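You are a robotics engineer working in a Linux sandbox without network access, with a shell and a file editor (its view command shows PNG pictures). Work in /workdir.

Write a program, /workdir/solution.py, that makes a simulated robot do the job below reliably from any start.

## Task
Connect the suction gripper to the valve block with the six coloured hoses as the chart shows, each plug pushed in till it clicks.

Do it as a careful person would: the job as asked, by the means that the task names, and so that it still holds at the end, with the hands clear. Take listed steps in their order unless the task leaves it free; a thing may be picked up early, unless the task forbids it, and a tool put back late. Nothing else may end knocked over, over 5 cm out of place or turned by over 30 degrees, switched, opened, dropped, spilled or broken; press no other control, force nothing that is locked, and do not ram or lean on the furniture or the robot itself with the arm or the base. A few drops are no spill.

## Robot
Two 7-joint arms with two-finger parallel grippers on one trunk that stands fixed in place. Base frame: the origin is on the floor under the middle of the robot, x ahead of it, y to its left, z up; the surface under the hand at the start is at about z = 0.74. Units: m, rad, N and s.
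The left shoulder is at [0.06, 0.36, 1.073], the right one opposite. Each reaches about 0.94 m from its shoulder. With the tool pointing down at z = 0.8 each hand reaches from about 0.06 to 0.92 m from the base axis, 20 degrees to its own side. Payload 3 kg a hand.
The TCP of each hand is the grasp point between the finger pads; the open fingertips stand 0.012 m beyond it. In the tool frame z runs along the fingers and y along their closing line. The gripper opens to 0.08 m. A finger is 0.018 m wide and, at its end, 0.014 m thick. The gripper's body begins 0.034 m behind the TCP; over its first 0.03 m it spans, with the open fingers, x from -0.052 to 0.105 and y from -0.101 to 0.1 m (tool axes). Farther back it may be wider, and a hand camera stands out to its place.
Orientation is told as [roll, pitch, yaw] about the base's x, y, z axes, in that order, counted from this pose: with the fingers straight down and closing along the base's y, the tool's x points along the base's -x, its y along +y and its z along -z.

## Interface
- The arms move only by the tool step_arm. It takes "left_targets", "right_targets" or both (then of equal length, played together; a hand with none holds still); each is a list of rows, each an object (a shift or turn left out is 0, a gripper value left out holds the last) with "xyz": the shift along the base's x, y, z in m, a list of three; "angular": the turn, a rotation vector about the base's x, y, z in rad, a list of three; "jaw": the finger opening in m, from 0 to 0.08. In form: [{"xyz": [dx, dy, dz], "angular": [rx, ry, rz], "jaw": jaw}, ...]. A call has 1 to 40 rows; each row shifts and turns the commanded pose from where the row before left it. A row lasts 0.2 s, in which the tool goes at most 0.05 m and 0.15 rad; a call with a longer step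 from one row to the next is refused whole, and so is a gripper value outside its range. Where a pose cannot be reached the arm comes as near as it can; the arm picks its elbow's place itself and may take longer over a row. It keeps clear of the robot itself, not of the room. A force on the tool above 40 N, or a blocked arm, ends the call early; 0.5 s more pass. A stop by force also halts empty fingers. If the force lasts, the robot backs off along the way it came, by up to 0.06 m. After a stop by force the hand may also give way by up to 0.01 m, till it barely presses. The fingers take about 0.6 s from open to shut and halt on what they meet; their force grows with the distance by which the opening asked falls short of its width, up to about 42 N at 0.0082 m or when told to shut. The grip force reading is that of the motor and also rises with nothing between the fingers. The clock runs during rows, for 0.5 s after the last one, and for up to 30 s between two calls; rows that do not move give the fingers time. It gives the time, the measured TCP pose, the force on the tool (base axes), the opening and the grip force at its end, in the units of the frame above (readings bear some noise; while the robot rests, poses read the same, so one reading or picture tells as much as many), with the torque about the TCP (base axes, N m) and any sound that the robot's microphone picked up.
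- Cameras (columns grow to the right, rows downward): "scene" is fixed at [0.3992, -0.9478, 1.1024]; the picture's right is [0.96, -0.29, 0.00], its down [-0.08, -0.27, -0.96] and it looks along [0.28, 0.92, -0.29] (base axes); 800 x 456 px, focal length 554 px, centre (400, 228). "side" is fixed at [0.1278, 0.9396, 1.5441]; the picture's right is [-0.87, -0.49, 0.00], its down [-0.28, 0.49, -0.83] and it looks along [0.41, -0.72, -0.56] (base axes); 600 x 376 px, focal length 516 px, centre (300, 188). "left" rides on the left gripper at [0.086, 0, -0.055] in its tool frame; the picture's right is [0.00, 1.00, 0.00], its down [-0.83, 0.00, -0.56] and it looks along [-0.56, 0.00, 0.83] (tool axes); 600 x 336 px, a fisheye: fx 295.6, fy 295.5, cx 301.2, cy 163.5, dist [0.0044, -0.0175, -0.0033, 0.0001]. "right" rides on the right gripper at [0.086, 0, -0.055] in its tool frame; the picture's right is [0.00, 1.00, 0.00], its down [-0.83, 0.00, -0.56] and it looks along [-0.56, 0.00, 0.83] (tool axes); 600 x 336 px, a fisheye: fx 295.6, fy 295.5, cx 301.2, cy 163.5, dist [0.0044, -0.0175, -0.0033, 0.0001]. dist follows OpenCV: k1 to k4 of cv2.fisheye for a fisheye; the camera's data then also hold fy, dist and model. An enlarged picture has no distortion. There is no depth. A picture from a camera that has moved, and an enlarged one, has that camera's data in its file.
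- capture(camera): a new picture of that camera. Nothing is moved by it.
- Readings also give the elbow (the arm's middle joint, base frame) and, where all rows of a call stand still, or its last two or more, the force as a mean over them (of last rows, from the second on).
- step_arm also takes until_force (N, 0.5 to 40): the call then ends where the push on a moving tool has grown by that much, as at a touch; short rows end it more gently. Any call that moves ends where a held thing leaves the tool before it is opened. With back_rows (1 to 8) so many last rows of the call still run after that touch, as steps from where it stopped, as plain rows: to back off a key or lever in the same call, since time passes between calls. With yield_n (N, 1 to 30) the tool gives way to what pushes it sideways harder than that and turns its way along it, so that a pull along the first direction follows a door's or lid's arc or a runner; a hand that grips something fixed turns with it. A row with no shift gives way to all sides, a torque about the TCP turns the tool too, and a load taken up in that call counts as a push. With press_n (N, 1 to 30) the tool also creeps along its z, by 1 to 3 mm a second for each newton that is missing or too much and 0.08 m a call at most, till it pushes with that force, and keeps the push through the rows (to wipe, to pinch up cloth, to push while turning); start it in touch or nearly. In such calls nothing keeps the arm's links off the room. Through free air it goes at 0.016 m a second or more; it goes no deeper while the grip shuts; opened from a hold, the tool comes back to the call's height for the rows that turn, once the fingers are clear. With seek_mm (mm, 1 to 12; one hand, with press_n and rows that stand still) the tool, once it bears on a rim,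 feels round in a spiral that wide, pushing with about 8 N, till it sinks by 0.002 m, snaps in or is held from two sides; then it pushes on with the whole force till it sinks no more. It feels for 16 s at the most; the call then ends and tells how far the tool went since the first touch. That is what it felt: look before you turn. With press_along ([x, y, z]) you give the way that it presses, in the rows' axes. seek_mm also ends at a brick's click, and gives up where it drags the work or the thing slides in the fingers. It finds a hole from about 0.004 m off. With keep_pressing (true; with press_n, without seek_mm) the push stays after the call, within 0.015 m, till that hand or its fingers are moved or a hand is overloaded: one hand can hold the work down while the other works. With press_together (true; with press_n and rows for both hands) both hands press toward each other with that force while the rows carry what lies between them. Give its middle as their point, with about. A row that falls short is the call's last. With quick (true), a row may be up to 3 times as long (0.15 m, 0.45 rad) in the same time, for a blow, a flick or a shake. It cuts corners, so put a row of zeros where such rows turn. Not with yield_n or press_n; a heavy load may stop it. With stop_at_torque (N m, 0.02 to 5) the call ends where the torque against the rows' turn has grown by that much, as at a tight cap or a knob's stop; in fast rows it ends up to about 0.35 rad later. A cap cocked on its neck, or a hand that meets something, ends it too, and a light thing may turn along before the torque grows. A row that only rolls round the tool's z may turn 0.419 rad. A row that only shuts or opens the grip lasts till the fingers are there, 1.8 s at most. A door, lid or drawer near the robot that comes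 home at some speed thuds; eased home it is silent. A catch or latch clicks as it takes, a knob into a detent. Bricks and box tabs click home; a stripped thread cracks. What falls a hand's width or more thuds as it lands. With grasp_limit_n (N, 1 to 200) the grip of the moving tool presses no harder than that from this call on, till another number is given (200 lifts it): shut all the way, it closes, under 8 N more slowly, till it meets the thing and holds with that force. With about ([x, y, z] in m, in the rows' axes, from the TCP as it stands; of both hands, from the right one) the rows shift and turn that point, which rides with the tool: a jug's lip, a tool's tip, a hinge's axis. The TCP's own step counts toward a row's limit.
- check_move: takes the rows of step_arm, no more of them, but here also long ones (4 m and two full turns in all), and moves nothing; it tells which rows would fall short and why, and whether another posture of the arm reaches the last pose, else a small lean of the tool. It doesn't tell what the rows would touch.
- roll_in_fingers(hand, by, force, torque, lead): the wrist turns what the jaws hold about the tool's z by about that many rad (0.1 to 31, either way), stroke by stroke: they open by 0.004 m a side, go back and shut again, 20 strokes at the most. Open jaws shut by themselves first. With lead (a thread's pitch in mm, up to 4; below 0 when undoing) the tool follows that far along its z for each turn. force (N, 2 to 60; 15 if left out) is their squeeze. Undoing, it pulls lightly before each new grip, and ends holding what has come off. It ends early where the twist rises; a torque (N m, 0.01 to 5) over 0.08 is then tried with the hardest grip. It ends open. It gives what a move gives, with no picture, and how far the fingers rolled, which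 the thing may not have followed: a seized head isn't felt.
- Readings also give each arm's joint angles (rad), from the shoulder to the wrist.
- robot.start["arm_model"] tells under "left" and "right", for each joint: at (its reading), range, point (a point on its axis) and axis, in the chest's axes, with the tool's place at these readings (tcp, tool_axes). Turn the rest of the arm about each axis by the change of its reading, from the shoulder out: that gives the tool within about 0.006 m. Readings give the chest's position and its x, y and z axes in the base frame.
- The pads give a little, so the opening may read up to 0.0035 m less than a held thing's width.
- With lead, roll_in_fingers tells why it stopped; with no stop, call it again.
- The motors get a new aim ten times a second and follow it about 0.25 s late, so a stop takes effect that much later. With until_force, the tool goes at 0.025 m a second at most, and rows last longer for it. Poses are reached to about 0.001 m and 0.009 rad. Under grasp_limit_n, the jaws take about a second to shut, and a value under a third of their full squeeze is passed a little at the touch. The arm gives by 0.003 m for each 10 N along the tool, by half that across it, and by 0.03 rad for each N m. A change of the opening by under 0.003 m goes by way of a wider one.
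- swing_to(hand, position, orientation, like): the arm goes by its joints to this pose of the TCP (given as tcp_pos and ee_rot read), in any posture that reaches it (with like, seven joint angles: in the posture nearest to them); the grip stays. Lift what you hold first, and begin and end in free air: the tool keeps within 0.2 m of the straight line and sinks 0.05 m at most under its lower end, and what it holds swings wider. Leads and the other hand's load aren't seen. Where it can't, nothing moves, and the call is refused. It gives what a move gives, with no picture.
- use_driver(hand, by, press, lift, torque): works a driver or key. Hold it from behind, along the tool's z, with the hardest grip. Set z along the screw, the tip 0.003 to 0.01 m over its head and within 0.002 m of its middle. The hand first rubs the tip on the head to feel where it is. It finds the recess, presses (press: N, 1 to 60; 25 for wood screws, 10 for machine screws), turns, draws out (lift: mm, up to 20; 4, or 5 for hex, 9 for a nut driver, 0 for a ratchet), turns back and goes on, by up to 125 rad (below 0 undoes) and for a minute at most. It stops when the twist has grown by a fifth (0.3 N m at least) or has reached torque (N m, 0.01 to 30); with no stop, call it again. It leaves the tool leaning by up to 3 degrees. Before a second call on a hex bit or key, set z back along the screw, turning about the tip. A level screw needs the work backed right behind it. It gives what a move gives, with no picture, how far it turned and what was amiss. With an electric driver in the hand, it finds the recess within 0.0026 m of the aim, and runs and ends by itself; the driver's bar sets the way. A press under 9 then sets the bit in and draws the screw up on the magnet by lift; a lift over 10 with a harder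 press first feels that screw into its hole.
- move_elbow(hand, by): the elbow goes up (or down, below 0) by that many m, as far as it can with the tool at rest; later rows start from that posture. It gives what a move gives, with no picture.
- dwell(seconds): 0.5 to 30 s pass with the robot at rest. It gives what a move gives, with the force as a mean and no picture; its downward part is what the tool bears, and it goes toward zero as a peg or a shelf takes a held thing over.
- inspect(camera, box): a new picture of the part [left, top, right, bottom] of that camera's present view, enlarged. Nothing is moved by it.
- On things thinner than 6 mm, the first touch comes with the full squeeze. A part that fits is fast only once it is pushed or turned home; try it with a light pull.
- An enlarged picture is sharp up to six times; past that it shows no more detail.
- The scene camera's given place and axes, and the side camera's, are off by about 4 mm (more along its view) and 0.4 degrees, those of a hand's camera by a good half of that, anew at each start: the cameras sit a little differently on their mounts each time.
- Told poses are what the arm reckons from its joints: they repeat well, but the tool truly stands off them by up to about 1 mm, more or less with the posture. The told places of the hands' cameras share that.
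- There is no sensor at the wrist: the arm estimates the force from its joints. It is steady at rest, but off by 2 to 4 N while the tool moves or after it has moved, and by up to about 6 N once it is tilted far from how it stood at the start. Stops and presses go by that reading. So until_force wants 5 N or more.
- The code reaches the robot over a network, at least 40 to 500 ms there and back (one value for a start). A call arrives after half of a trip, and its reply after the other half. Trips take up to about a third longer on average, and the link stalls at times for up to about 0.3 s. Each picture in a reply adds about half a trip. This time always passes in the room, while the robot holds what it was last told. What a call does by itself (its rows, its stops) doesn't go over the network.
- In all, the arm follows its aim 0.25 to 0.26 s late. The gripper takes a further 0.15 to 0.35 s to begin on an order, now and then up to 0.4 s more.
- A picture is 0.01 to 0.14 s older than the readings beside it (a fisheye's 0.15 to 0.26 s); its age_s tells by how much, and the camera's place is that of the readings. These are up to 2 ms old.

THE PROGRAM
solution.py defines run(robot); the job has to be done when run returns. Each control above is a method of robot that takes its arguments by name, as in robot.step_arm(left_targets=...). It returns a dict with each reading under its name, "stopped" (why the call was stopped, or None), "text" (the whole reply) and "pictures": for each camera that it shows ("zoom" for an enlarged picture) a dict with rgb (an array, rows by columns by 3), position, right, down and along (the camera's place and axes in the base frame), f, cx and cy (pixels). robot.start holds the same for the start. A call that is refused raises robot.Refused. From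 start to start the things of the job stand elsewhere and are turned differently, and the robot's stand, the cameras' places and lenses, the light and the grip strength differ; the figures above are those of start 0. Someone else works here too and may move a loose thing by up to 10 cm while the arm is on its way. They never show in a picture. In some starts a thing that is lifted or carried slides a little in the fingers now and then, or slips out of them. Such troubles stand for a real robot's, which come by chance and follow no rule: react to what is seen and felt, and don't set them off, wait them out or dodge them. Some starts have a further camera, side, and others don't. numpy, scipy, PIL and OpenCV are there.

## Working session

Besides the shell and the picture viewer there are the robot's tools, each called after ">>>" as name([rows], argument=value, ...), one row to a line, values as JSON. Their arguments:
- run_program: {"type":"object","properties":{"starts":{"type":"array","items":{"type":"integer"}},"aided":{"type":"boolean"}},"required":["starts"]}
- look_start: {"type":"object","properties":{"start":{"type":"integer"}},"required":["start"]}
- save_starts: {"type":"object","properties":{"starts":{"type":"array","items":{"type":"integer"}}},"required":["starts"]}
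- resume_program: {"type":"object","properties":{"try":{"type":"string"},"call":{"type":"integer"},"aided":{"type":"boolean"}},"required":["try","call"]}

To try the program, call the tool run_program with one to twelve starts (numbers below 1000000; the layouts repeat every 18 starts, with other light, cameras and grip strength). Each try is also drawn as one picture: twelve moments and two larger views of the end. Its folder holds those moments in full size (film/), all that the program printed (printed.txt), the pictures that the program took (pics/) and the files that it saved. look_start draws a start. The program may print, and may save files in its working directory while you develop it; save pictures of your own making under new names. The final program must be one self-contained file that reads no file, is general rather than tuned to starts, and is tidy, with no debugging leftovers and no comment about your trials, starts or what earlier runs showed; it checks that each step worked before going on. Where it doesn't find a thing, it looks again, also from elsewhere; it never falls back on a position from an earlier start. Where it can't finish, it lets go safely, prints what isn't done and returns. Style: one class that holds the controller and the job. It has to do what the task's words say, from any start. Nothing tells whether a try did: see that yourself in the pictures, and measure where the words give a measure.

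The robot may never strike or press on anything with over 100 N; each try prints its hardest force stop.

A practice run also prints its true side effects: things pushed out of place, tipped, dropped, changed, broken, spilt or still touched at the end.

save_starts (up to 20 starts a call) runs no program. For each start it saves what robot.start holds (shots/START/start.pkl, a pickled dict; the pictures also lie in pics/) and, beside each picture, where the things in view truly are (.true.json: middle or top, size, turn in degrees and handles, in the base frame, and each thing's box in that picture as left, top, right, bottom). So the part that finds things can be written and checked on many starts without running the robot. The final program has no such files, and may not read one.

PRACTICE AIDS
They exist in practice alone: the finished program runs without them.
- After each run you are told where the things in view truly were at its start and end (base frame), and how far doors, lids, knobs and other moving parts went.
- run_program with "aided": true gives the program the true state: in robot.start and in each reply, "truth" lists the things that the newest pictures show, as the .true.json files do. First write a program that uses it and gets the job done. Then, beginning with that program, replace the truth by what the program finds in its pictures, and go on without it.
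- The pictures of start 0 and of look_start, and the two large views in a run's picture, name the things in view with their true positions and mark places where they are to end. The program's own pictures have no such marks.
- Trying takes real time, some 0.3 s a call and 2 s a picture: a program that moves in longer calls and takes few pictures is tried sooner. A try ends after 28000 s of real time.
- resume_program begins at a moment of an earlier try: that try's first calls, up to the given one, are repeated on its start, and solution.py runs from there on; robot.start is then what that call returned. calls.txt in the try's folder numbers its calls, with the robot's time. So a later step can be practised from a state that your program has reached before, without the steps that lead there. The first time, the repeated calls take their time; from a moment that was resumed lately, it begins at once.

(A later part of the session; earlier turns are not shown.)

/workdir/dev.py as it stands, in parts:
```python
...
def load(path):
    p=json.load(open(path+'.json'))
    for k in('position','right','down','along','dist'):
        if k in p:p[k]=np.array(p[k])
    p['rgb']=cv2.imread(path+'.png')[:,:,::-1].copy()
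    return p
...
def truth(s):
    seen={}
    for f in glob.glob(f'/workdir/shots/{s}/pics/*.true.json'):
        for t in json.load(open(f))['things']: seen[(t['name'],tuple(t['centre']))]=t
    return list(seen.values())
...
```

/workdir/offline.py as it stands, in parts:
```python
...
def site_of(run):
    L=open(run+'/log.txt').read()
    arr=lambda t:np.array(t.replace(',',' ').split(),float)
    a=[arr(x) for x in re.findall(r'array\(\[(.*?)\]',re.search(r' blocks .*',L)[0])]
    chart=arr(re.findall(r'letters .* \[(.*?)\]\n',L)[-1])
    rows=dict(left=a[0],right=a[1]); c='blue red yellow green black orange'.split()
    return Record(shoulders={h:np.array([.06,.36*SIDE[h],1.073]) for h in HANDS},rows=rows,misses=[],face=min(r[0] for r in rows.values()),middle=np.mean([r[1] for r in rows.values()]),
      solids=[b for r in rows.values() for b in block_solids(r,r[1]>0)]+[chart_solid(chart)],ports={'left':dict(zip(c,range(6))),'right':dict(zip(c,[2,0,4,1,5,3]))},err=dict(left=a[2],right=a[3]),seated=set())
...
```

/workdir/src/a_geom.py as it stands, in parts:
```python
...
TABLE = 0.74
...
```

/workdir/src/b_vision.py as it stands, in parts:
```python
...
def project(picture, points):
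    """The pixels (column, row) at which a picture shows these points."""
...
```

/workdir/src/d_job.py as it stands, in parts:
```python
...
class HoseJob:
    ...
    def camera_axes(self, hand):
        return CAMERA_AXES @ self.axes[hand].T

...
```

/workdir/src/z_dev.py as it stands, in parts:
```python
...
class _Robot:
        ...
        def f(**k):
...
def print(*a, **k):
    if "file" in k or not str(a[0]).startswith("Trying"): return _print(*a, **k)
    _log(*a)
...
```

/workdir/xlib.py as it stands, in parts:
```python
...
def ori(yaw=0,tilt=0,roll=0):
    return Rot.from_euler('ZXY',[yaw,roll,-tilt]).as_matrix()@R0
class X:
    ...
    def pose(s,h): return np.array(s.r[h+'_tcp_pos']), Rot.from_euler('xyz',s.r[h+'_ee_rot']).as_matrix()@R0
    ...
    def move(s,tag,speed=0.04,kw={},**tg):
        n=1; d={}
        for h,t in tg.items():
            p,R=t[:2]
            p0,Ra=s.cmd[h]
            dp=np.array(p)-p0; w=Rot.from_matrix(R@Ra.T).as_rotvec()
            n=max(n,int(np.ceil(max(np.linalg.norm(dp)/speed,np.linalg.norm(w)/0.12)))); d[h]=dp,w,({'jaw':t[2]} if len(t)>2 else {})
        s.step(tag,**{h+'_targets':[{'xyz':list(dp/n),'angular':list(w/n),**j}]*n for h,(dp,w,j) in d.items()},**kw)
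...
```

View /workdir/v/a.png

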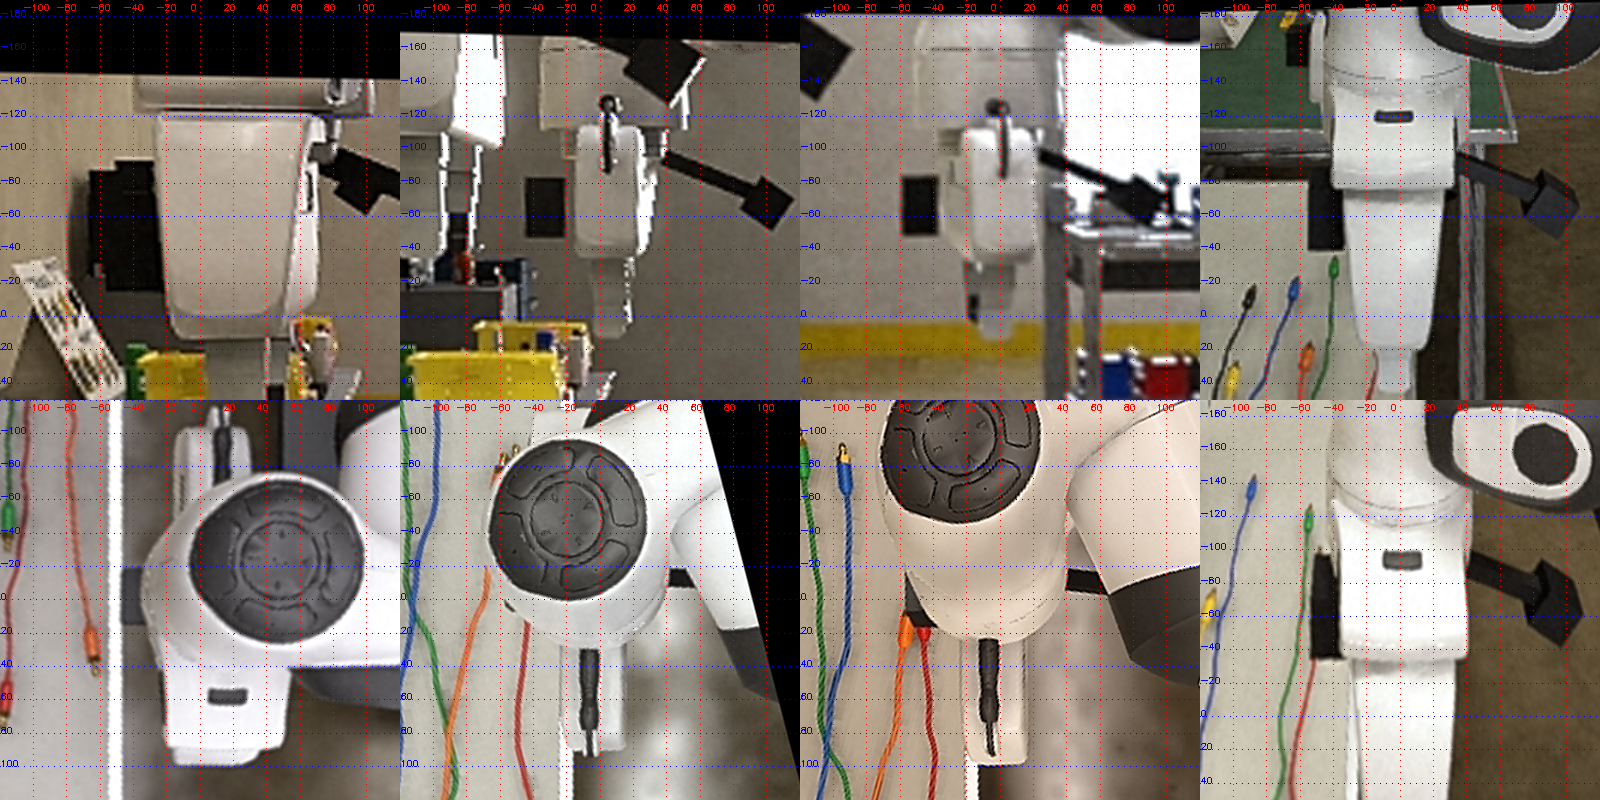

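```bash
cd /workdir; cat offline.py; cat montage.py; grep -n "ends\|m00[2-9]" runs/010_start1/log.txt | head -40; grep -n "ends blue\|m019\|m020" runs/010_start0/log.txt
```

```text
import sys,glob,re,pickle
exec(open('/workdir/src/a_geom.py').read()+open('/workdir/src/b_vision.py').read()+open('/workdir/src/c_plan.py').read())
import dev
np.set_printoptions(precision=3,suppress=True)
def site_of(run):
    L=open(run+'/log.txt').read()
    arr=lambda t:np.array(t.replace(',',' ').split(),float)
    a=[arr(x) for x in re.findall(r'array\(\[(.*?)\]',re.search(r' blocks .*',L)[0])]
    chart=arr(re.findall(r'letters .* \[(.*?)\]\n',L)[-1])
    rows=dict(left=a[0],right=a[1]); c='blue red yellow green black orange'.split()
    return Record(shoulders={h:np.array([.06,.36*SIDE[h],1.073]) for h in HANDS},rows=rows,misses=[],face=min(r[0] for r in rows.values()),middle=np.mean([r[1] for r in rows.values()]),
      solids=[b for r in rows.values() for b in block_solids(r,r[1]>0)]+[chart_solid(chart)],ports={'left':dict(zip(c,range(6))),'right':dict(zip(c,[2,0,4,1,5,3]))},err=dict(left=a[2],right=a[3]),seated=set())
def surveys(run,site):
    F=sorted(glob.glob(run+'/pics/*_left.json')+glob.glob(run+'/pics/*_right.json')); import json
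    ok=[f for f in F if abs(json.load(open(f))['position'][0]-site.face+.36)<.004 and abs(json.load(open(f))['position'][2]-1.09)<.004 and '000_' not in f]
    for f,g in zip(ok,ok[1:]):
        if 'left' in f and 'right' in g and F.index(g)==F.index(f)+1:
            P=[]
            for h,x in zip(HANDS,(f,g)):
                p=dev.load(x[:-5]); tcp=p['position']+[.086,0,-.055]; p['position']=p['position']+site.err[h]@camera_axes(p)
                p['hands']=[carried(make_pose(tcp),q) for q in hand_parts(0.08)[:2]]; P.append(p)
            yield f,top_view(P,(site.face-.38,site.face+.2),(site.middle-.75,site.middle+.75),.0015,[box_corners(b) for b in site.solids])
def view_of(run,t):
    """the map made at second t of a run, and the state then"""
    d=pickle.load(open(min(glob.glob(run+'/v*.pkl'),key=lambda f:abs(int(f[-8:-4])-t)),'rb')); a=d['args']
    return top_view(*a[:4],[box_corners(b) for b in d['site'].solids],*a[4:]),Record(**d)
import sys,cv2,numpy as np
def montage(files,cols,out,scale=1.0,labels=None):
    ims=[cv2.imread(f) if isinstance(f,str) else f for f in files]
    ims=[cv2.resize(i,None,fx=scale,fy=scale,interpolation=cv2.INTER_AREA if scale<1 else cv2.INTER_CUBIC) for i in ims]
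    h=max(i.shape[0] for i in ims);w=max(i.shape[1] for i in ims)
    rows=(len(ims)+cols-1)//cols
    M=np.zeros((rows*h,cols*w,3),np.uint8)
    for k,i in enumerate(ims):
        i=i.copy()
        if labels: cv2.putText(i,str(labels[k]),(4,16),0,0.55,(0,255,255),1,cv2.LINE_AA)
        M[k//cols*h:k//cols*h+i.shape[0],k%cols*w:k%cols*w+i.shape[1]]=i
    cv2.imwrite(out,M)
15:  19.3   ends red {'l': (array([0.539, 0.132]), 2.53), 'r': (array([ 0.56 , -0.491]), 2.52)}
16:  19.3   ends orange {'l': (array([0.666, 0.276]), 2.5), 'r': (array([ 0.628, -0.346]), 2.56)}
17:  19.3   ends yellow {'l': (array([0.696, 0.23 ]), 2.42), 'r': (array([ 0.74 , -0.379]), 2.15)}
18:  19.3   ends green {'l': (array([0.591, 0.099]), 2.51), 'r': (array([ 0.618, -0.523]), 2.49)}
19:  19.3   ends blue {'l': (array([0.755, 0.107]), 2.06), 'r': (array([ 0.674, -0.503]), 2.39)}
20:  19.3   ends black {'l': (array([0.751, 0.051]), 0.0), 'r': (array([ 0.705, -0.536]), 2.33)}
24:  31.5 close r black READY [ 0.71  -0.525  0.754 -1.62   0.15   0.   ] d=0.009 jaw=0.025 c=0.00 1.55 m002_close.jpg
35:  46.1   ends black {'l': (array([ 0.755, -0.165]), 2.33)}
36:  46.1     m003_map.jpg
40:  52.2   ends black {'l': (array([ 0.756, -0.168]), 2.34)}
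41:  52.2     m004_map.jpg
54:  71.7   ends red {'l': (array([0.539, 0.132]), 2.53), 'r': (array([ 0.56 , -0.491]), 2.51)}
55:  71.7   ends orange {'l': (array([0.666, 0.275]), 2.5), 'r': (array([ 0.628, -0.346]), 2.56)}
56:  71.7   ends yellow {'l': (array([0.696, 0.202]), 2.2), 'r': (array([ 0.749, -0.419]), 1.94)}
57:  71.7   ends green {'l': (array([0.59 , 0.099]), 2.44), 'r': (array([ 0.619, -0.523]), 2.49)}
58:  71.7   ends blue {'l': (array([0.754, 0.107]), 2.02), 'r': (array([ 0.673, -0.503]), 2.34)}
59:  71.7   ends black {'l': (array([ 0.776, -0.018]), 0.0), 'r': (array([ 0.651, -0.594]), 2.52)}
60:  71.7 NEXT yellow call 37 m005_next.jpg
63:  85.3 close l yellow SHALLOW [0.696 0.19  0.757 1.813 0.1   0.   ] d=0.009 jaw=0.026 c=0.30 1.37 m006_close.jpg
74:  99.9   ends yellow {'r': (array([ 0.73, -0.17]), 1.97)}
75:  99.9     m007_map.jpg
80: 104.9   ends yellow {'r': (array([ 0.726, -0.146]), 2.05)}
81: 104.9     m008_map.jpg
85: 111.6   ends yellow {'r': (array([ 0.726, -0.147]), 2.11)}
86: 111.6     m009_map.jpg
99: 132.1   ends red {'l': (array([0.539, 0.132]), 2.52), 'r': (array([ 0.56 , -0.491]), 2.51)}
100: 132.1   ends orange {'l': (array([0.666, 0.274]), 2.49), 'r': (array([ 0.628, -0.347]), 2.56)}
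101: 132.1   ends yellow {'l': (array([0.535, 0.355]), 2.43), 'r': (array([ 0.726, -0.184]), 2.06)}
102: 132.1   ends green {'l': (array([0.589, 0.1  ]), 2.5), 'r': (array([ 0.618, -0.523]), 2.5)}
103: 132.1   ends blue {'l': (array([0.743, 0.028]), 1.75), 'r': (array([ 0.673, -0.502]), 2.49)}
104: 132.1   ends black {'l': (array([0.752, 0.019]), 2.0), 'r': (array([ 0.629, -0.588]), 2.51)}
124: 171.6   ends blue {'l': (array([ 0.705, -0.012]), 2.5), 'r': (array([ 0.671, -0.635]), 2.41)}
138: 192.8   ends blue {'l': (array([ 0.696, -0.162]), 2.48)}
145: 204.6   ends blue {'l': (array([ 0.696, -0.161]), 2.38)}
150: 210.9   ends blue {'l': (array([ 0.697, -0.162]), 2.37)}
164: 230.0   ends red {'l': (array([0.539, 0.132]), 2.53), 'r': (array([ 0.56, -0.49]), 2.5)}
165: 230.0   ends orange {'l': (array([0.667, 0.275]), 2.51), 'r': (array([ 0.628, -0.346]), 2.56)}
166: 230.0   ends yellow {'l': (array([0.61 , 0.251]), 2.47), 'r': (array([ 0.754, -0.334]), 1.85)}
167: 230.0   ends green {'l': (array([0.588, 0.1  ]), 2.51), 'r': (array([ 0.618, -0.523]), 2.5)}
168: 230.0   ends blue {'l': (array([0.702, 0.057]), 2.44), 'r': (array([ 0.713, -0.554]), 2.44)}
19:  16.9   ends blue {'l': (array([0.652, 0.193]), 2.55), 'r': (array([ 0.692, -0.424]), 2.53)}
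90: 123.0   ends blue {'l': (array([0.652, 0.193]), 2.53), 'r': (array([ 0.692, -0.424]), 2.52)}
161: 232.1   ends blue {'l': (array([0.648, 0.19 ]), 2.44), 'r': (array([ 0.692, -0.427]), 2.44)}
168: 249.1   ends blue {'l': (array([0.648, 0.19 ]), 2.43), 'r': (array([ 0.692, -0.427]), 2.44)}
188: 282.6   ends blue {'l': (array([0.644, 0.07 ]), 1.9), 'r': (array([ 0.655, -0.55 ]), 2.39)}
203: 302.5   ends blue {'l': (array([ 0.655, -0.063]), 2.35)}
204: 302.5     m019_map.jpg
208: 308.4   ends blue {'l': (array([ 0.654, -0.063]), 2.36)}
209: 308.4     m020_map.jpg
225: 326.9   ends blue {'l': (array([0.665, 0.066]), 2.17), 'r': (array([ 0.653, -0.549]), 2.4)}
287: 407.3   ends blue {'l': (array([0.665, 0.066]), 2.08), 'r': (array([ 0.653, -0.55 ]), 2.44)}
342: 482.3   ends blue {'l': (array([0.665, 0.066]), 2.06), 'r': (array([ 0.653, -0.55 ]), 2.4)}
357: 504.3   ends blue {'l': (array([ 0.664, -0.063]), 2.24)}
377: 536.6   ends blue {'l': (array([0.637, 0.34 ]), 2.52)}
384: 548.2   ends blue {'l': (array([0.638, 0.34 ]), 2.51)}
390: 552.9   ends blue {'l': (array([0.636, 0.291]), 2.56)}
396: 557.3   ends blue {'l': (array([0.634, 0.245]), 2.55)}
402: 561.7   ends blue {'l': (array([0.622, 0.202]), 2.56)}
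```

```bash
cd /workdir && python -c "
import cv2,numpy as np
fs=['runs/010_start1/m001_next.jpg','runs/010_start1/m003_map.jpg','runs/010_start1/m008_map.jpg','runs/010_start0/m019_map.jpg']
import glob
ims=[cv2.imread(glob.glob(f[:f.rindex('_')]+'_*.jpg')[0]) for f in fs]
print([i.shape for i in ims])
cv2.imwrite('v/a.png',np.vstack([np.hstack(ims[:2]),np.hstack(ims[2:])]))"
```

```text
[(387, 1000, 3), (387, 1000, 3), (387, 1000, 3), (387, 1000, 3)]
```

View /workdir/v/a.png

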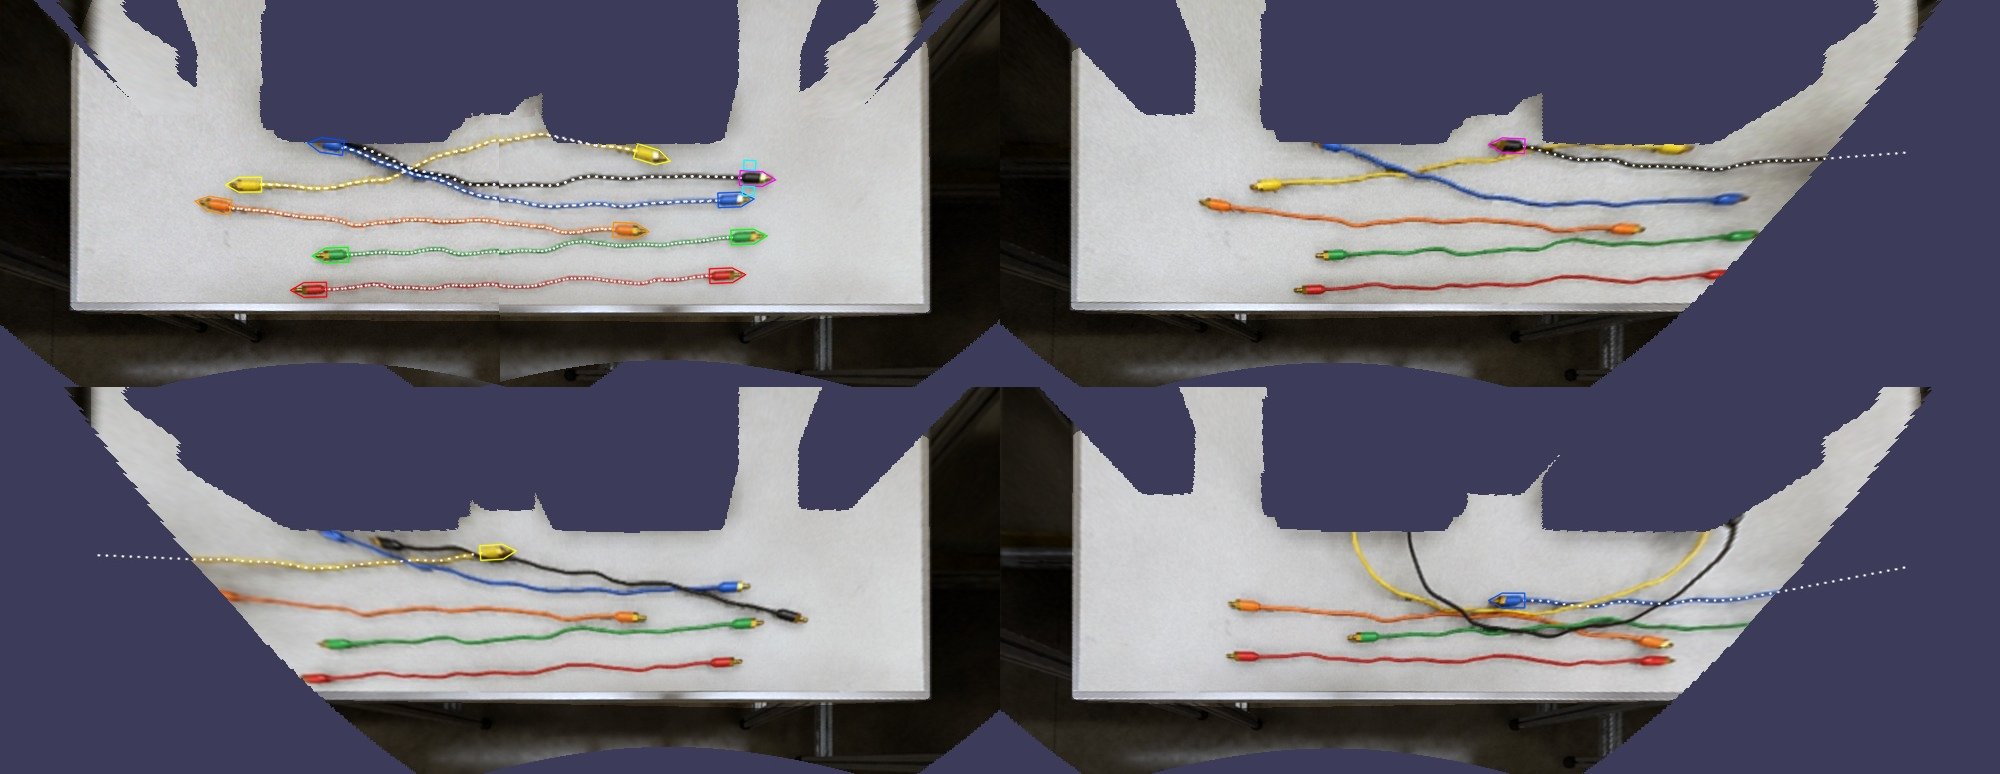

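```bash
cd /workdir && cat xlib.py | head -40; python - <<'E'
import pickle,numpy as np,dev
st=pickle.load(open('shots/0/start.pkl','rb'))
for h in ('left','right'): print(h,np.round(st['arm_model'][h]['range'],2).tolist())
for s in range(18):
    T=dev.truth(s); print(s,sorted({t['name'] for t in T if 'hose' not in t['name']}), [ (t['name'][:3],round(t['centre'][0],2),round(t['centre'][1],2)) for t in T if 'plug' in t['name']])
E
grep -h " blocks \|letters" runs/00[89]_*/log.txt runs/010_*/log.txt | cut -c1-130 | sort -u -k3,12 | head -40
```

```text
import numpy as np, time
from scipy.spatial.transform import Rotation as Rot
R0=np.diag([-1.,1,-1])
def ori(yaw=0,tilt=0,roll=0):
    return Rot.from_euler('ZXY',[yaw,roll,-tilt]).as_matrix()@R0
class X:
    def __init__(s,robot):
        s.robot=robot; s.r=robot.start; s.cmd={h:s.pose(h) for h in('left','right')}; s.f=open('log.txt','w')
    def pose(s,h): return np.array(s.r[h+'_tcp_pos']), Rot.from_euler('xyz',s.r[h+'_ee_rot']).as_matrix()@R0
    def log(s,tag,h):
        r=s.r
        extra=[l for l in r['text'].split('\n') if not l.startswith(('left','right','chest','clock'))]
        print(tag,r['clock'],h[0],r[h+'_tcp_pos'],r[h+'_ee_rot'],'F',r[h+'_force'],'T',r[h+'_ft_torque'],'w',r[h+'_width'],r[h+'_grip_force'],r['stopped'],extra,file=s.f,flush=True)
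    def step(s,tag,**kw):
        t=time.time(); s.r=s.robot.step_arm(**kw)
        for h in('left','right'):
            if h+'_targets' in kw:
                p,R=s.cmd[h]
                for row in kw[h+'_targets']:
                    p=p+row.get('xyz',[0,0,0]); R=Rot.from_rotvec(row.get('angular',[0,0,0])).as_matrix()@R
                s.cmd[h]=(p,R)
                if s.r['stopped'] or 'press_n' in kw or np.linalg.norm(p-s.pose(h)[0])>0.012: s.cmd[h]=s.pose(h)
                s.log('%s(%.1f)'%(tag,time.time()-t),h)
    def move(s,tag,speed=0.04,kw={},**tg):
        n=1; d={}
        for h,t in tg.items():
            p,R=t[:2]
            p0,Ra=s.cmd[h]
            dp=np.array(p)-p0; w=Rot.from_matrix(R@Ra.T).as_rotvec()
            n=max(n,int(np.ceil(max(np.linalg.norm(dp)/speed,np.linalg.norm(w)/0.12)))); d[h]=dp,w,({'jaw':t[2]} if len(t)>2 else {})
        s.step(tag,**{h+'_targets':[{'xyz':list(dp/n),'angular':list(w/n),**j}]*n for h,(dp,w,j) in d.items()},**kw)
    def cap(s,c): return s.robot.capture(camera=c)
    def zoom(s,c,b): return s.robot.inspect(camera=c,box=b)
left [[-2.86, 2.86], [-1.73, 1.73], [-2.86, 2.86], [0.1, 3.04], [-2.86, 2.86], [-0.58, 3.12], [-3.65, 2.08]]
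right [[-2.86, 2.86], [-1.73, 1.73], [-2.86, 2.86], [0.1, 3.04], [-2.86, 2.86], [-0.58, 3.12], [-3.65, 2.08]]
0 [] [('blu', 0.65, 0.2), ('blu', 0.69, -0.43), ('red', 0.57, 0.34), ('red', 0.57, -0.29), ('yel', 0.69, 0.26), ('yel', 0.72, -0.36), ('gre', 0.6, 0.16), ('gre', 0.62, -0.47), ('bla', 0.74, 0.22), ('bla', 0.73, -0.41)]
1 [] [('blu', 0.76, 0.11), ('blu', 0.68, -0.5), ('red', 0.54, 0.13), ('red', 0.56, -0.49), ('yel', 0.69, 0.23), ('yel', 0.74, -0.38), ('gre', 0.59, 0.1), ('gre', 0.62, -0.52), ('bla', 0.76, 0.08), ('bla', 0.71, -0.53)]
2 [] [('blu', 0.66, 0.2), ('blu', 0.67, -0.42), ('red', 0.57, 0.33), ('red', 0.56, -0.29), ('yel', 0.74, 0.39), ('yel', 0.69, -0.23), ('gre', 0.68, 0.24), ('gre', 0.58, -0.36), ('bla', 0.68, 0.18), ('bla', 0.76, -0.43)]
3 [] [('blu', 0.72, 0.16), ('blu', 0.72, -0.45), ('red', 0.55, 0.4), ('red', 0.53, -0.22), ('yel', 0.74, 0.38), ('yel', 0.64, -0.22), ('gre', 0.59, 0.31), ('gre', 0.54, -0.31), ('bla', 0.66, 0.24), ('bla', 0.68, -0.38)]
4 [] [('blu', 0.74, 0.16), ('blu', 0.78, -0.46), ('red', 0.6, 0.33), ('red', 0.52, -0.28), ('yel', 0.74, 0.33), ('yel', 0.71, -0.29), ('gre', 0.59, 0.16), ('gre', 0.66, -0.45), ('bla', 0.66, 0.36), ('bla', 0.74, -0.25)]
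5 [] [('blu', 0.59, 0.23), ('blu', 0.66, -0.38), ('red', 0.56, 0.26), ('red', 0.56, -0.37), ('yel', 0.66, 0.41), ('yel', 0.7, -0.21), ('gre', 0.59, 0.19), ('gre', 0.61, -0.43), ('bla', 0.73, 0.26), ('bla', 0.71, -0.36)]
6 [] [('blu', 0.66, 0.23), ('blu', 0.68, -0.39), ('red', 0.59, 0.36), ('red', 0.55, -0.26), ('yel', 0.78, 0.34), ('yel', 0.7, -0.28), ('gre', 0.56, 0.15), ('gre', 0.64, -0.46), ('bla', 0.73, 0.32), ('bla', 0.72, -0.3)]
7 [] [('blu', 0.7, 0.24), ('blu', 0.68, -0.38), ('red', 0.59, 0.38), ('red', 0.61, -0.24), ('yel', 0.76, 0.38), ('yel', 0.8, -0.24), ('gre', 0.65, 0.23), ('gre', 0.72, -0.39), ('bla', 0.79, 0.26), ('bla', 0.82, -0.36)]
8 [] [('blu', 0.66, 0.23), ('blu', 0.68, -0.4), ('red', 0.56, 0.31), ('red', 0.56, -0.31), ('yel', 0.75, 0.38), ('yel', 0.69, -0.24), ('gre', 0.6, 0.21), ('gre', 0.6, -0.42), ('bla', 0.7, 0.35), ('bla', 0.75, -0.26)]
9 [] [('blu', 0.65, 0.19), ('blu', 0.65, -0.44), ('red', 0.55, 0.25), ('red', 0.54, -0.38), ('yel', 0.67, 0.41), ('yel', 0.69, -0.22), ('gre', 0.58, 0.19), ('gre', 0.59, -0.43), ('bla', 0.88, 0.2), ('bla', 0.85, -0.42)]
10 [] [('blu', 0.76, 0.32), ('blu', 0.75, -0.3), ('red', 0.65, 0.38), ('red', 0.55, -0.24), ('yel', 0.7, 0.32), ('yel', 0.68, -0.3), ('gre', 0.59, 0.25), ('gre', 0.58, -0.35), ('bla', 0.72, 0.19), ('bla', 0.7, -0.43)]
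11 [] [('blu', 0.65, 0.21), ('blu', 0.63, -0.41), ('red', 0.62, 0.39), ('red', 0.57, -0.23), ('yel', 0.8, 0.38), ('yel', 0.69, -0.23), ('gre', 0.61, 0.22), ('gre', 0.69, -0.39), ('bla', 0.71, 0.22), ('bla', 0.75, -0.41)]
12 [] [('blu', 0.74, 0.33), ('blu', 0.76, -0.29), ('red', 0.66, 0.27), ('red', 0.54, -0.34), ('yel', 0.72, 0.31), ('yel', 0.69, -0.31), ('gre', 0.59, 0.18), ('gre', 0.65, -0.44), ('bla', 0.73, 0.25), ('bla', 0.75, -0.37)]
13 [] [('blu', 0.67, 0.21), ('blu', 0.67, -0.41), ('red', 0.56, 0.31), ('red', 0.55, -0.32), ('yel', 0.7, 0.29), ('yel', 0.69, -0.33), ('gre', 0.6, 0.18), ('gre', 0.56, -0.44), ('bla', 0.72, 0.21), ('bla', 0.7, -0.42)]
14 [] [('blu', 0.67, 0.19), ('blu', 0.67, -0.43), ('red', 0.6, 0.32), ('red', 0.62, -0.28), ('yel', 0.69, 0.31), ('yel', 0.71, -0.31), ('gre', 0.65, 0.23), ('gre', 0.54, -0.39), ('bla', 0.72, 0.32), ('bla', 0.76, -0.3)]
15 [] [('blu', 0.63, 0.21), ('blu', 0.63, -0.41), ('red', 0.55, 0.23), ('red', 0.55, -0.39), ('yel', 0.72, 0.32), ('yel', 0.7, -0.3), ('gre', 0.57, 0.3), ('gre', 0.59, -0.32), ('bla', 0.74, 0.21), ('bla', 0.68, -0.41)]
16 [] [('blu', 0.74, 0.34), ('blu', 0.77, -0.28), ('red', 0.56, 0.4), ('red', 0.55, -0.22), ('yel', 0.7, 0.34), ('yel', 0.7, -0.28), ('gre', 0.57, 0.26), ('gre', 0.56, -0.37), ('bla', 0.71, 0.25), ('bla', 0.76, -0.37)]
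17 [] [('blu', 0.54, 0.04), ('blu', 0.77, -0.45), ('red', 0.67, 0.35), ('red', 0.56, -0.26), ('yel', 0.76, 0.4), ('yel', 0.67, -0.22), ('gre', 0.57, 0.25), ('gre', 0.58, -0.36), ('bla', 0.72, 0.29), ('bla', 0.74, -0.32)]
  13.8 letters ([np.int64(2), np.int64(0), np.int64(4), np.int64(1), np.int64(5), np.int64(3)], np.float64(0.2839002013206482)) [ 
  16.3 letters ([np.int64(2), np.int64(0), np.int64(4), np.int64(1), np.int64(5), np.int64(3)], np.float64(0.2859265208244324)) [ 
  13.6 letters ([np.int64(2), np.int64(0), np.int64(4), np.int64(1), np.int64(5), np.int64(3)], np.float64(0.28622525930404663)) [
  16.3 letters ([np.int64(2), np.int64(0), np.int64(4), np.int64(1), np.int64(5), np.int64(3)], np.float64(0.2868279218673706)) [ 
  15.8 letters ([np.int64(2), np.int64(0), np.int64(4), np.int64(1), np.int64(5), np.int64(3)], np.float64(0.28849947452545166)) [
  13.1 letters ([np.int64(2), np.int64(0), np.int64(4), np.int64(1), np.int64(5), np.int64(3)], np.float64(0.29171109199523926)) [
  12.3 letters ([np.int64(2), np.int64(0), np.int64(4), np.int64(1), np.int64(5), np.int64(3)], np.float64(0.29249006509780884)) [
  16.4 letters ([np.int64(2), np.int64(0), np.int64(4), np.int64(1), np.int64(5), np.int64(3)], np.float64(0.29329752922058105)) [
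  16.1 letters ([np.int64(2), np.int64(0), np.int64(4), np.int64(1), np.int64(5), np.int64(3)], np.float64(0.2947129011154175)) [ 
  12.9 letters ([np.int64(2), np.int64(0), np.int64(4), np.int64(1), np.int64(5), np.int64(3)], np.float64(0.2957683205604553)) [ 
  14.5 letters ([np.int64(2), np.int64(0), np.int64(4), np.int64(1), np.int64(5), np.int64(3)], np.float64(0.29588866233825684)) [
  14.8 letters ([np.int64(2), np.int64(0), np.int64(4), np.int64(1), np.int64(5), np.int64(3)], np.float64(0.2992766499519348)) [ 
   7.8 blocks {'left': array([ 0.7744,  0.1545, -0.0003]), 'right': array([ 0.7747, -0.2543,  0.002 ])} right {'left': array([ 0.0
   7.7 blocks {'left': array([ 0.7746,  0.0548, -0.0024]), 'right': array([ 0.7737, -0.3575,  0.0019])} right {'left': array([-0.0
   8.0 blocks {'left': array([ 0.775 ,  0.156 , -0.0013]), 'right': array([ 0.7737, -0.2534, -0.0002])} right {'left': array([-0.0
   6.6 blocks {'left': array([ 0.7752,  0.1552, -0.0027]), 'right': array([ 0.7754, -0.254 ,  0.0003])} right {'left': array([-0.0
   6.4 blocks {'left': array([ 0.7752,  0.1553, -0.0018]), 'right': array([ 0.7751, -0.2539, -0.001 ])} right {'left': array([-0.0
   6.2 blocks {'left': array([ 0.7753,  0.1552, -0.0007]), 'right': array([ 0.7755, -0.254 , -0.0005])} right {'left': array([-0.0
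   6.6 blocks {'left': array([0.7732, 0.1546, 0.0044]), 'right': array([ 0.7738, -0.2557, -0.0016])} right {'left': array([-0.0009
   6.7 blocks {'left': array([0.7737, 0.1545, 0.0045]), 'right': array([ 0.7738, -0.2557, -0.0017])} right {'left': array([-0.0009
   7.0 blocks {'left': array([0.774 , 0.1552, 0.0049]), 'right': array([ 0.7745, -0.256 , -0.0027])} right {'left': array([ 0.001 
   6.8 blocks {'left': array([0.7741, 0.1552, 0.0052]), 'right': array([ 0.7745, -0.2562, -0.0022])} right {'left': array([ 0.001 
   7.8 blocks {'left': array([0.7751, 0.1544, 0.0001]), 'right': array([ 0.7751, -0.2553,  0.0037])} right {'left': array([0.0008,
   7.7 blocks {'left': array([0.7751, 0.1544, 0.0007]), 'right': array([ 0.775 , -0.2552,  0.002 ])} right {'left': array([0.0008,
```

```bash
cd /workdir && cat > v/blk.py <<'E'
import sys; sys.path.insert(0,'/workdir')
exec(open('/workdir/offline.py').read())
run='runs/010_start9'; site=site_of(run)
F=sorted(glob.glob(run+'/pics/*.json'))[:40]
out=[]
for f in F:
    if 'true' in f or 'scene' in f or 'side' in f: continue
    p=dev.load(f[:-5]); print(f[-16:],p['position'].round(3),p['along'].round(2))
E
python v/blk.py
```

```text
cs/000_left.json [0.451 0.243 1.087] [ 0.56 -0.   -0.83]
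s/000_right.json [ 0.519 -0.25   1.089] [ 0.56 -0.   -0.83]
cs/002_left.json [0.425 0.251 1.089] [ 0.56 -0.   -0.83]
s/003_right.json [ 0.424 -0.249  1.09 ] [ 0.56 -0.   -0.83]
cs/006_left.json [0.617 0.155 0.926] [ 0.72 -0.   -0.7 ]
s/007_right.json [ 0.617 -0.257  0.927] [ 0.71 -0.   -0.7 ]
cs/009_left.json [0.524 0.12  1.052] [ 0.84  0.   -0.54]
s/010_right.json [ 0.523 -0.219  1.052] [ 0.84 -0.   -0.54]
s/013_right.json [ 0.524 -0.207  1.053] [ 0.84 -0.   -0.54]
cs/014_zoom.json [ 0.524 -0.207  1.053] [ 0.84 -0.   -0.54]
cs/016_left.json [0.414 0.2   1.089] [ 0.56 -0.   -0.83]
s/017_right.json [ 0.414 -0.299  1.09 ] [ 0.56  0.   -0.83]
cs/020_left.json [0.414 0.2   1.089] [ 0.56 -0.   -0.83]
s/021_right.json [ 0.414 -0.299  1.09 ] [ 0.56  0.   -0.83]
cs/024_left.json [0.839 0.386 1.098] [-0.16 -0.45 -0.88]
s/025_right.json [ 0.839 -0.484  1.098] [-0.16  0.45 -0.88]
s/028_right.json [ 0.834 -0.518  0.871] [ 0.14  0.55 -0.82]
cs/037_left.json [0.414 0.201 1.089] [ 0.56 -0.   -0.83]
s/038_right.json [ 0.415 -0.3    1.091] [ 0.55 -0.01 -0.83]
cs/040_left.json [0.414 0.201 1.089] [ 0.56 -0.   -0.83]
s/041_right.json [ 0.415 -0.3    1.091] [ 0.55 -0.01 -0.83]
cs/044_left.json [0.55  0.371 1.105] [ 0.38 -0.01 -0.92]
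s/045_right.json [ 0.552 -0.47   1.107] [ 0.38 -0.   -0.93]
s/048_right.json [ 0.834 -0.508  0.855] [ 0.13  0.7  -0.7 ]
cs/057_left.json [0.413 0.201 1.089] [ 0.56 -0.01 -0.83]
s/058_right.json [ 0.415 -0.299  1.091] [ 0.55  0.   -0.83]
cs/060_left.json [0.549 0.371 1.105] [ 0.39 -0.   -0.92]
s/061_right.json [ 0.551 -0.469  1.106] [ 0.38  0.   -0.92]
s/064_right.json [ 0.832 -0.518  0.87 ] [ 0.12  0.55 -0.83]
cs/073_left.json [0.413 0.202 1.09 ] [ 0.56 -0.   -0.83]
s/074_right.json [ 0.414 -0.3    1.09 ] [ 0.56 -0.   -0.83]
cs/076_left.json [0.548 0.372 1.105] [ 0.39 -0.01 -0.92]
s/077_right.json [ 0.55  -0.469  1.106] [ 0.38 -0.01 -0.92]
s/080_right.json [ 0.834 -0.508  0.854] [ 0.13  0.71 -0.7 ]
cs/088_left.json [0.412 0.202 1.089] [ 0.56 -0.   -0.83]
s/089_right.json [ 0.415 -0.301  1.091] [ 0.55 -0.   -0.83]
cs/092_left.json [0.548 0.372 1.104] [ 0.39 -0.01 -0.92]
s/093_right.json [ 0.551 -0.47   1.106] [ 0.39  0.   -0.92]
```

```bash
cd /workdir && cat > v/blk.py <<'E'
import sys; sys.path.insert(0,'/workdir')
exec(open('/workdir/offline.py').read())
run='runs/010_start9'; site=site_of(run)
out=[]
for f,h,yy in (('024_left','left',0.095),('028_right','right',-0.095),('025_right','right',-0.095),('048_right','right',-0.095)):
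    p=dev.load(run+'/pics/'+f); p['position']=p['position']+site.err[h]@camera_axes(p)
    r=site.rows[h]
    a=np.arange(-0.03,0.11,0.00035); b=np.arange(0.13,-0.01,-0.00035)
    y=r[1]+yy+(0.012 if h=='left' else 0)
    G=np.stack(np.broadcast_arrays(r[0]+a[None],y,TABLE+b[:,None]),-1)
    im=cv2.remap(p['rgb'],project(p,G),None,cv2.INTER_CUBIC); im=np.clip((im/255.)**.6*255,0,255).astype(np.uint8)
    for q in np.arange(-0.02,0.11,0.01):
        k=int((q+0.03)/0.00035); im[::8,min(k,399)]=(255,0,0); cv2.putText(im,'%d'%round(q*1000),(k-8,10),0,.3,(255,0,0))
    for q in np.arange(0,0.125,0.01):
        k=int((0.13-q)/0.00035); im[k,::8]=(0,0,255); cv2.putText(im,'%d'%round(q*1000),(0,k),0,.3,(0,0,255))
    out.append(im[:400,:400])
row=[]
for f,h in (('006_left','left'),('007_right','right')):
    p=dev.load(run+'/pics/'+f); p['position']=p['position']+site.err[h]@camera_axes(p); r=site.rows[h]
    a=np.arange(0.11,-0.03,-0.00035); b=np.arange(0.14,-0.14,-0.00035)
    G=np.stack(np.broadcast_arrays(r[0]+a[:,None],r[1]+b[None],TABLE+(0.095 if h=='left' else 0.1)),-1)
    im=cv2.remap(p['rgb'],project(p,G),None,cv2.INTER_CUBIC); im=np.clip((im/255.)**.6*255,0,255).astype(np.uint8)
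    for q in np.arange(0,0.105,0.01):
        k=int((0.11-q)/0.00035); im[k,::8]=(255,0,0); cv2.putText(im,'%d'%round(q*1000),(0,k),0,.3,(255,0,0))
    row.append(im[:400,:800])
cv2.imwrite('v/a.png',np.vstack([np.hstack(out),np.hstack(row)])[:,:,::-1])
E
python v/blk.py
```

```text
(no output)
```

View /workdir/v/a.png

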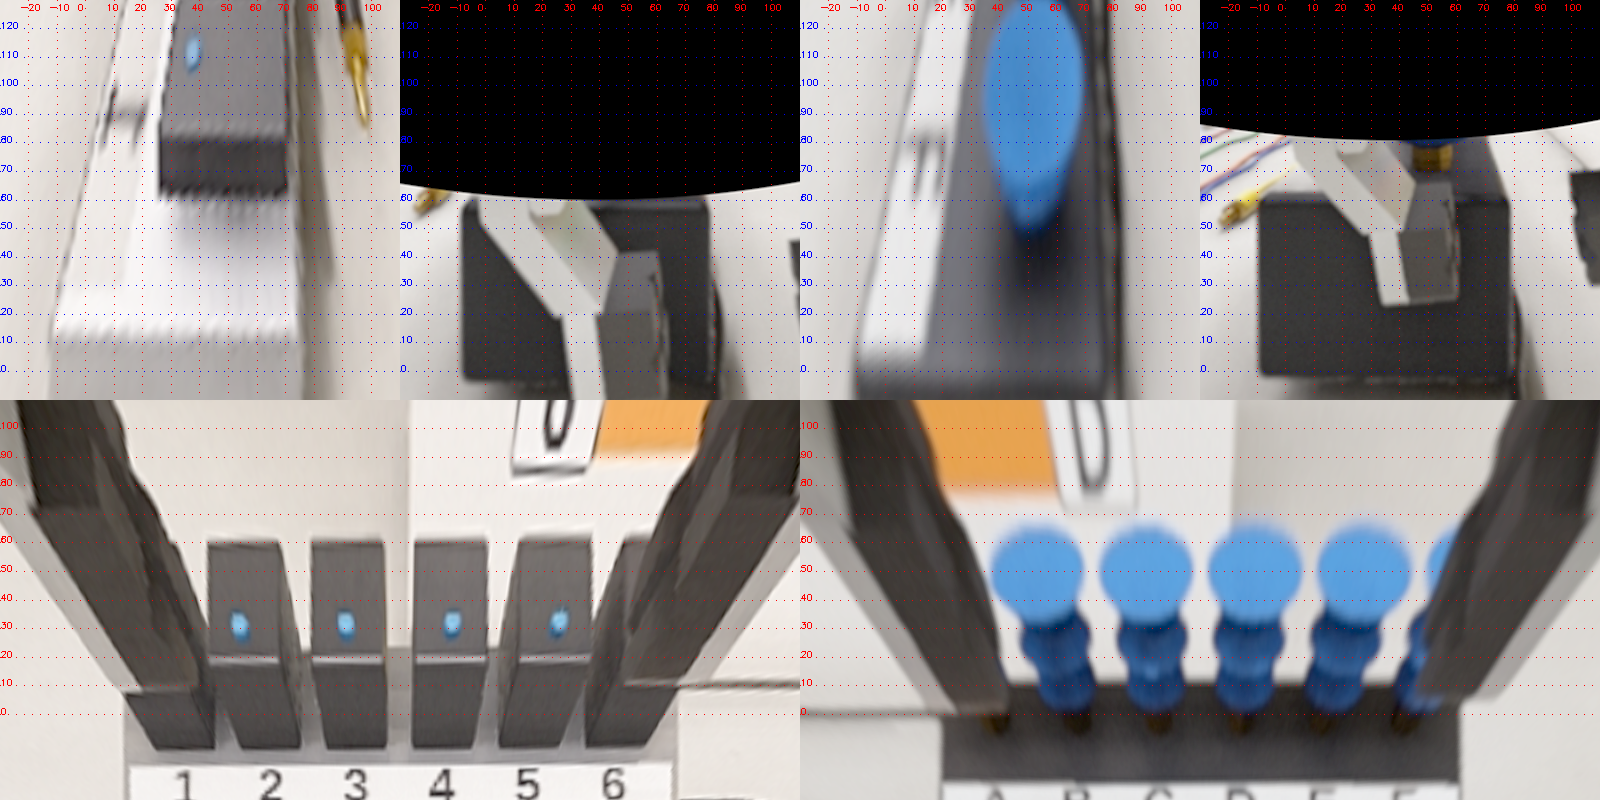

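```bash
cd /workdir && cp solution.py v/solution_010.py && cat xlib.py > solution.py && cat >> solution.py <<'E'
def run(robot):
    x=X(robot)
    x.move('away',right=([0.45,-0.65,1.0],ori()))
    for px,py in (0.66,-0.03),(0.66,-0.07),(0.66,-0.11),(0.66,-0.15),(0.72,-0.08),(0.72,-0.12),(0.72,-0.16),(0.56,-0.05),(0.56,-0.10),(0.56,-0.15):
        x.move('home',left=([0.5,0.2,1.035],ori()))
        x.r=robot.swing_to(hand='left',position=x.r['left_tcp_pos'],orientation=x.r['left_ee_rot'],like=robot.start['left_joint angles']); x.cmd['left']=x.pose('left')
        R=ori(np.pi/2,0.26)
        x.move('go',left=([px,py,0.88],R,0.03))
        p,Ra=x.pose('left')
        print(px,py,'turn',round(90-np.degrees(np.arctan2(py-0.053-0.36,px-0.06))),'err',((p-[px,py,0.88])*1e3).round(1),np.degrees(Rot.from_matrix(Ra@R.T).as_rotvec()).round(1),np.round(x.r['left_joint angles'],2),x.r['stopped'],x.r['clock'])
E
```

```text
(no output)
```

>>> run_program(starts=[1], aided=true)

```text
start 1: the program ran to its end; ended at 105 s after 31 calls; force stops 0; side effects: none; picture: runs/011_start1/film.png
truly, at the start (base frame, m): blue hose middle [0.691, -0.191, 0.744]; blue hose plug middle [0.759, 0.11, 0.747], turned 163.0 degrees; blue hose plug middle [0.676, -0.5, 0.747], turned -179.0 degrees; red hose middle [0.551, -0.178, 0.743]; red hose plug middle [0.539, 0.134, 0.747], turned -178.0 degrees; red hose plug middle [0.563, -0.489, 0.747], turned -178.0 degrees; yellow hose middle [0.738, -0.075, 0.743]; yellow hose plug middle [0.695, 0.23, 0.747], turned -179.0 degrees; yellow hose plug middle [0.744, -0.377, 0.747], turned 165.0 degrees; green hose middle [0.606, -0.21, 0.743]; green hose plug middle [0.591, 0.102, 0.747], turned -177.0 degrees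; green hose plug middle [0.621, -0.521, 0.747], turned -177.0 degrees; black hose middle [0.715, -0.224, 0.744]; black hose plug middle [0.763, 0.078, 0.747], turned 158.0 degrees; black hose plug middle [0.709, -0.534, 0.747], turned 178.0 degrees; orange hose middle [0.645, -0.035, 0.743]
truly, at the end (base frame, m): blue hose middle [0.691, -0.191, 0.744]; blue hose plug middle [0.759, 0.11, 0.747], turned 163.0 degrees; blue hose plug middle [0.676, -0.5, 0.747], turned -179.0 degrees; red hose middle [0.551, -0.178, 0.743]; red hose plug middle [0.539, 0.134, 0.747], turned -178.0 degrees; red hose plug middle [0.563, -0.489, 0.747], turned -178.0 degrees; yellow hose middle [0.738, -0.075, 0.743]; yellow hose plug middle [0.695, 0.23, 0.747], turned -179.0 degrees; yellow hose plug middle [0.744, -0.377, 0.747], turned 165.0 degrees; green hose middle [0.606, -0.21, 0.743]; green hose plug middle [0.591, 0.102, 0.747], turned -177.0 degrees; green hose plug middle [0.621, -0.521, 0.747], turned -177.0 degrees; black hose middle [0.715, -0.224, 0.744]; black hose plug middle [0.763, 0.078, 0.747], turned 158.0 degrees; black hose plug middle [0.709, -0.534, 0.747], turned 178.0 degrees; orange hose middle [0.645, -0.035, 0.743]
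0.66 -0.03 turn 126 err [-0.1  1.1 -0.1] [0.1 0.2 0.1] [ 1.    0.92 -0.56  1.29  0.24  1.19  2.07] None 9.9
0.66 -0.07 turn 129 err [-0.6  0.2  2.6] [-0.2  0.2  0.1] [ 1.06  1.05 -0.68  1.09  0.39  1.31  2.07] None 19.0
0.66 -0.11 turn 131 err [-0.4  0.6 -0.8] [-0.6 -0.1 -0.1] [ 1.08  1.26 -0.89  0.81  0.64  1.46  2.07] None 29.6
0.66 -0.15 turn 133 err [-8.6 15.5  6.2] [-0.3  0.4 -3.5] [ 1.03  1.4  -1.09  0.52  0.85  1.62  2.07] None 42.5
0.72 -0.08 turn 127 err [-10.5  11.2   6.7] [-0.6  0.4 -3.9] [ 0.74  1.32 -0.4   0.42  0.18  1.56  2.09] None 54.4
0.72 -0.12 turn 129 err [-21.3  31.   13. ] [-1.4  1.  -8.3] [ 0.71  1.28 -0.17  0.45 -0.03  1.54  2.08] None 64.0
0.72 -0.16 turn 131 err [-33.3  53.7  23.1] [ -1.8   1.9 -14. ] [ 0.68  1.26  0.05  0.47 -0.24  1.55  2.04] None 72.5
0.56 -0.05 turn 133 err [-0.1  1.3 -0.3] [0.2 0.  0. ] [ 1.38  0.8  -0.79  1.65  0.39  1.09  2.07] None 81.2
0.56 -0.1 turn 136 err [0.4 1.1 0.1] [-0.2  0.3 -0. ] [ 1.42  0.95 -0.87  1.46  0.52  1.21  2.07] None 92.7
0.56 -0.15 turn 138 err [ 0.3 -0.2  0.1] [-0.2  0.2  0.2] [ 1.44  1.17 -1.05  1.2   0.75  1.4   2.07] None 104.6
```

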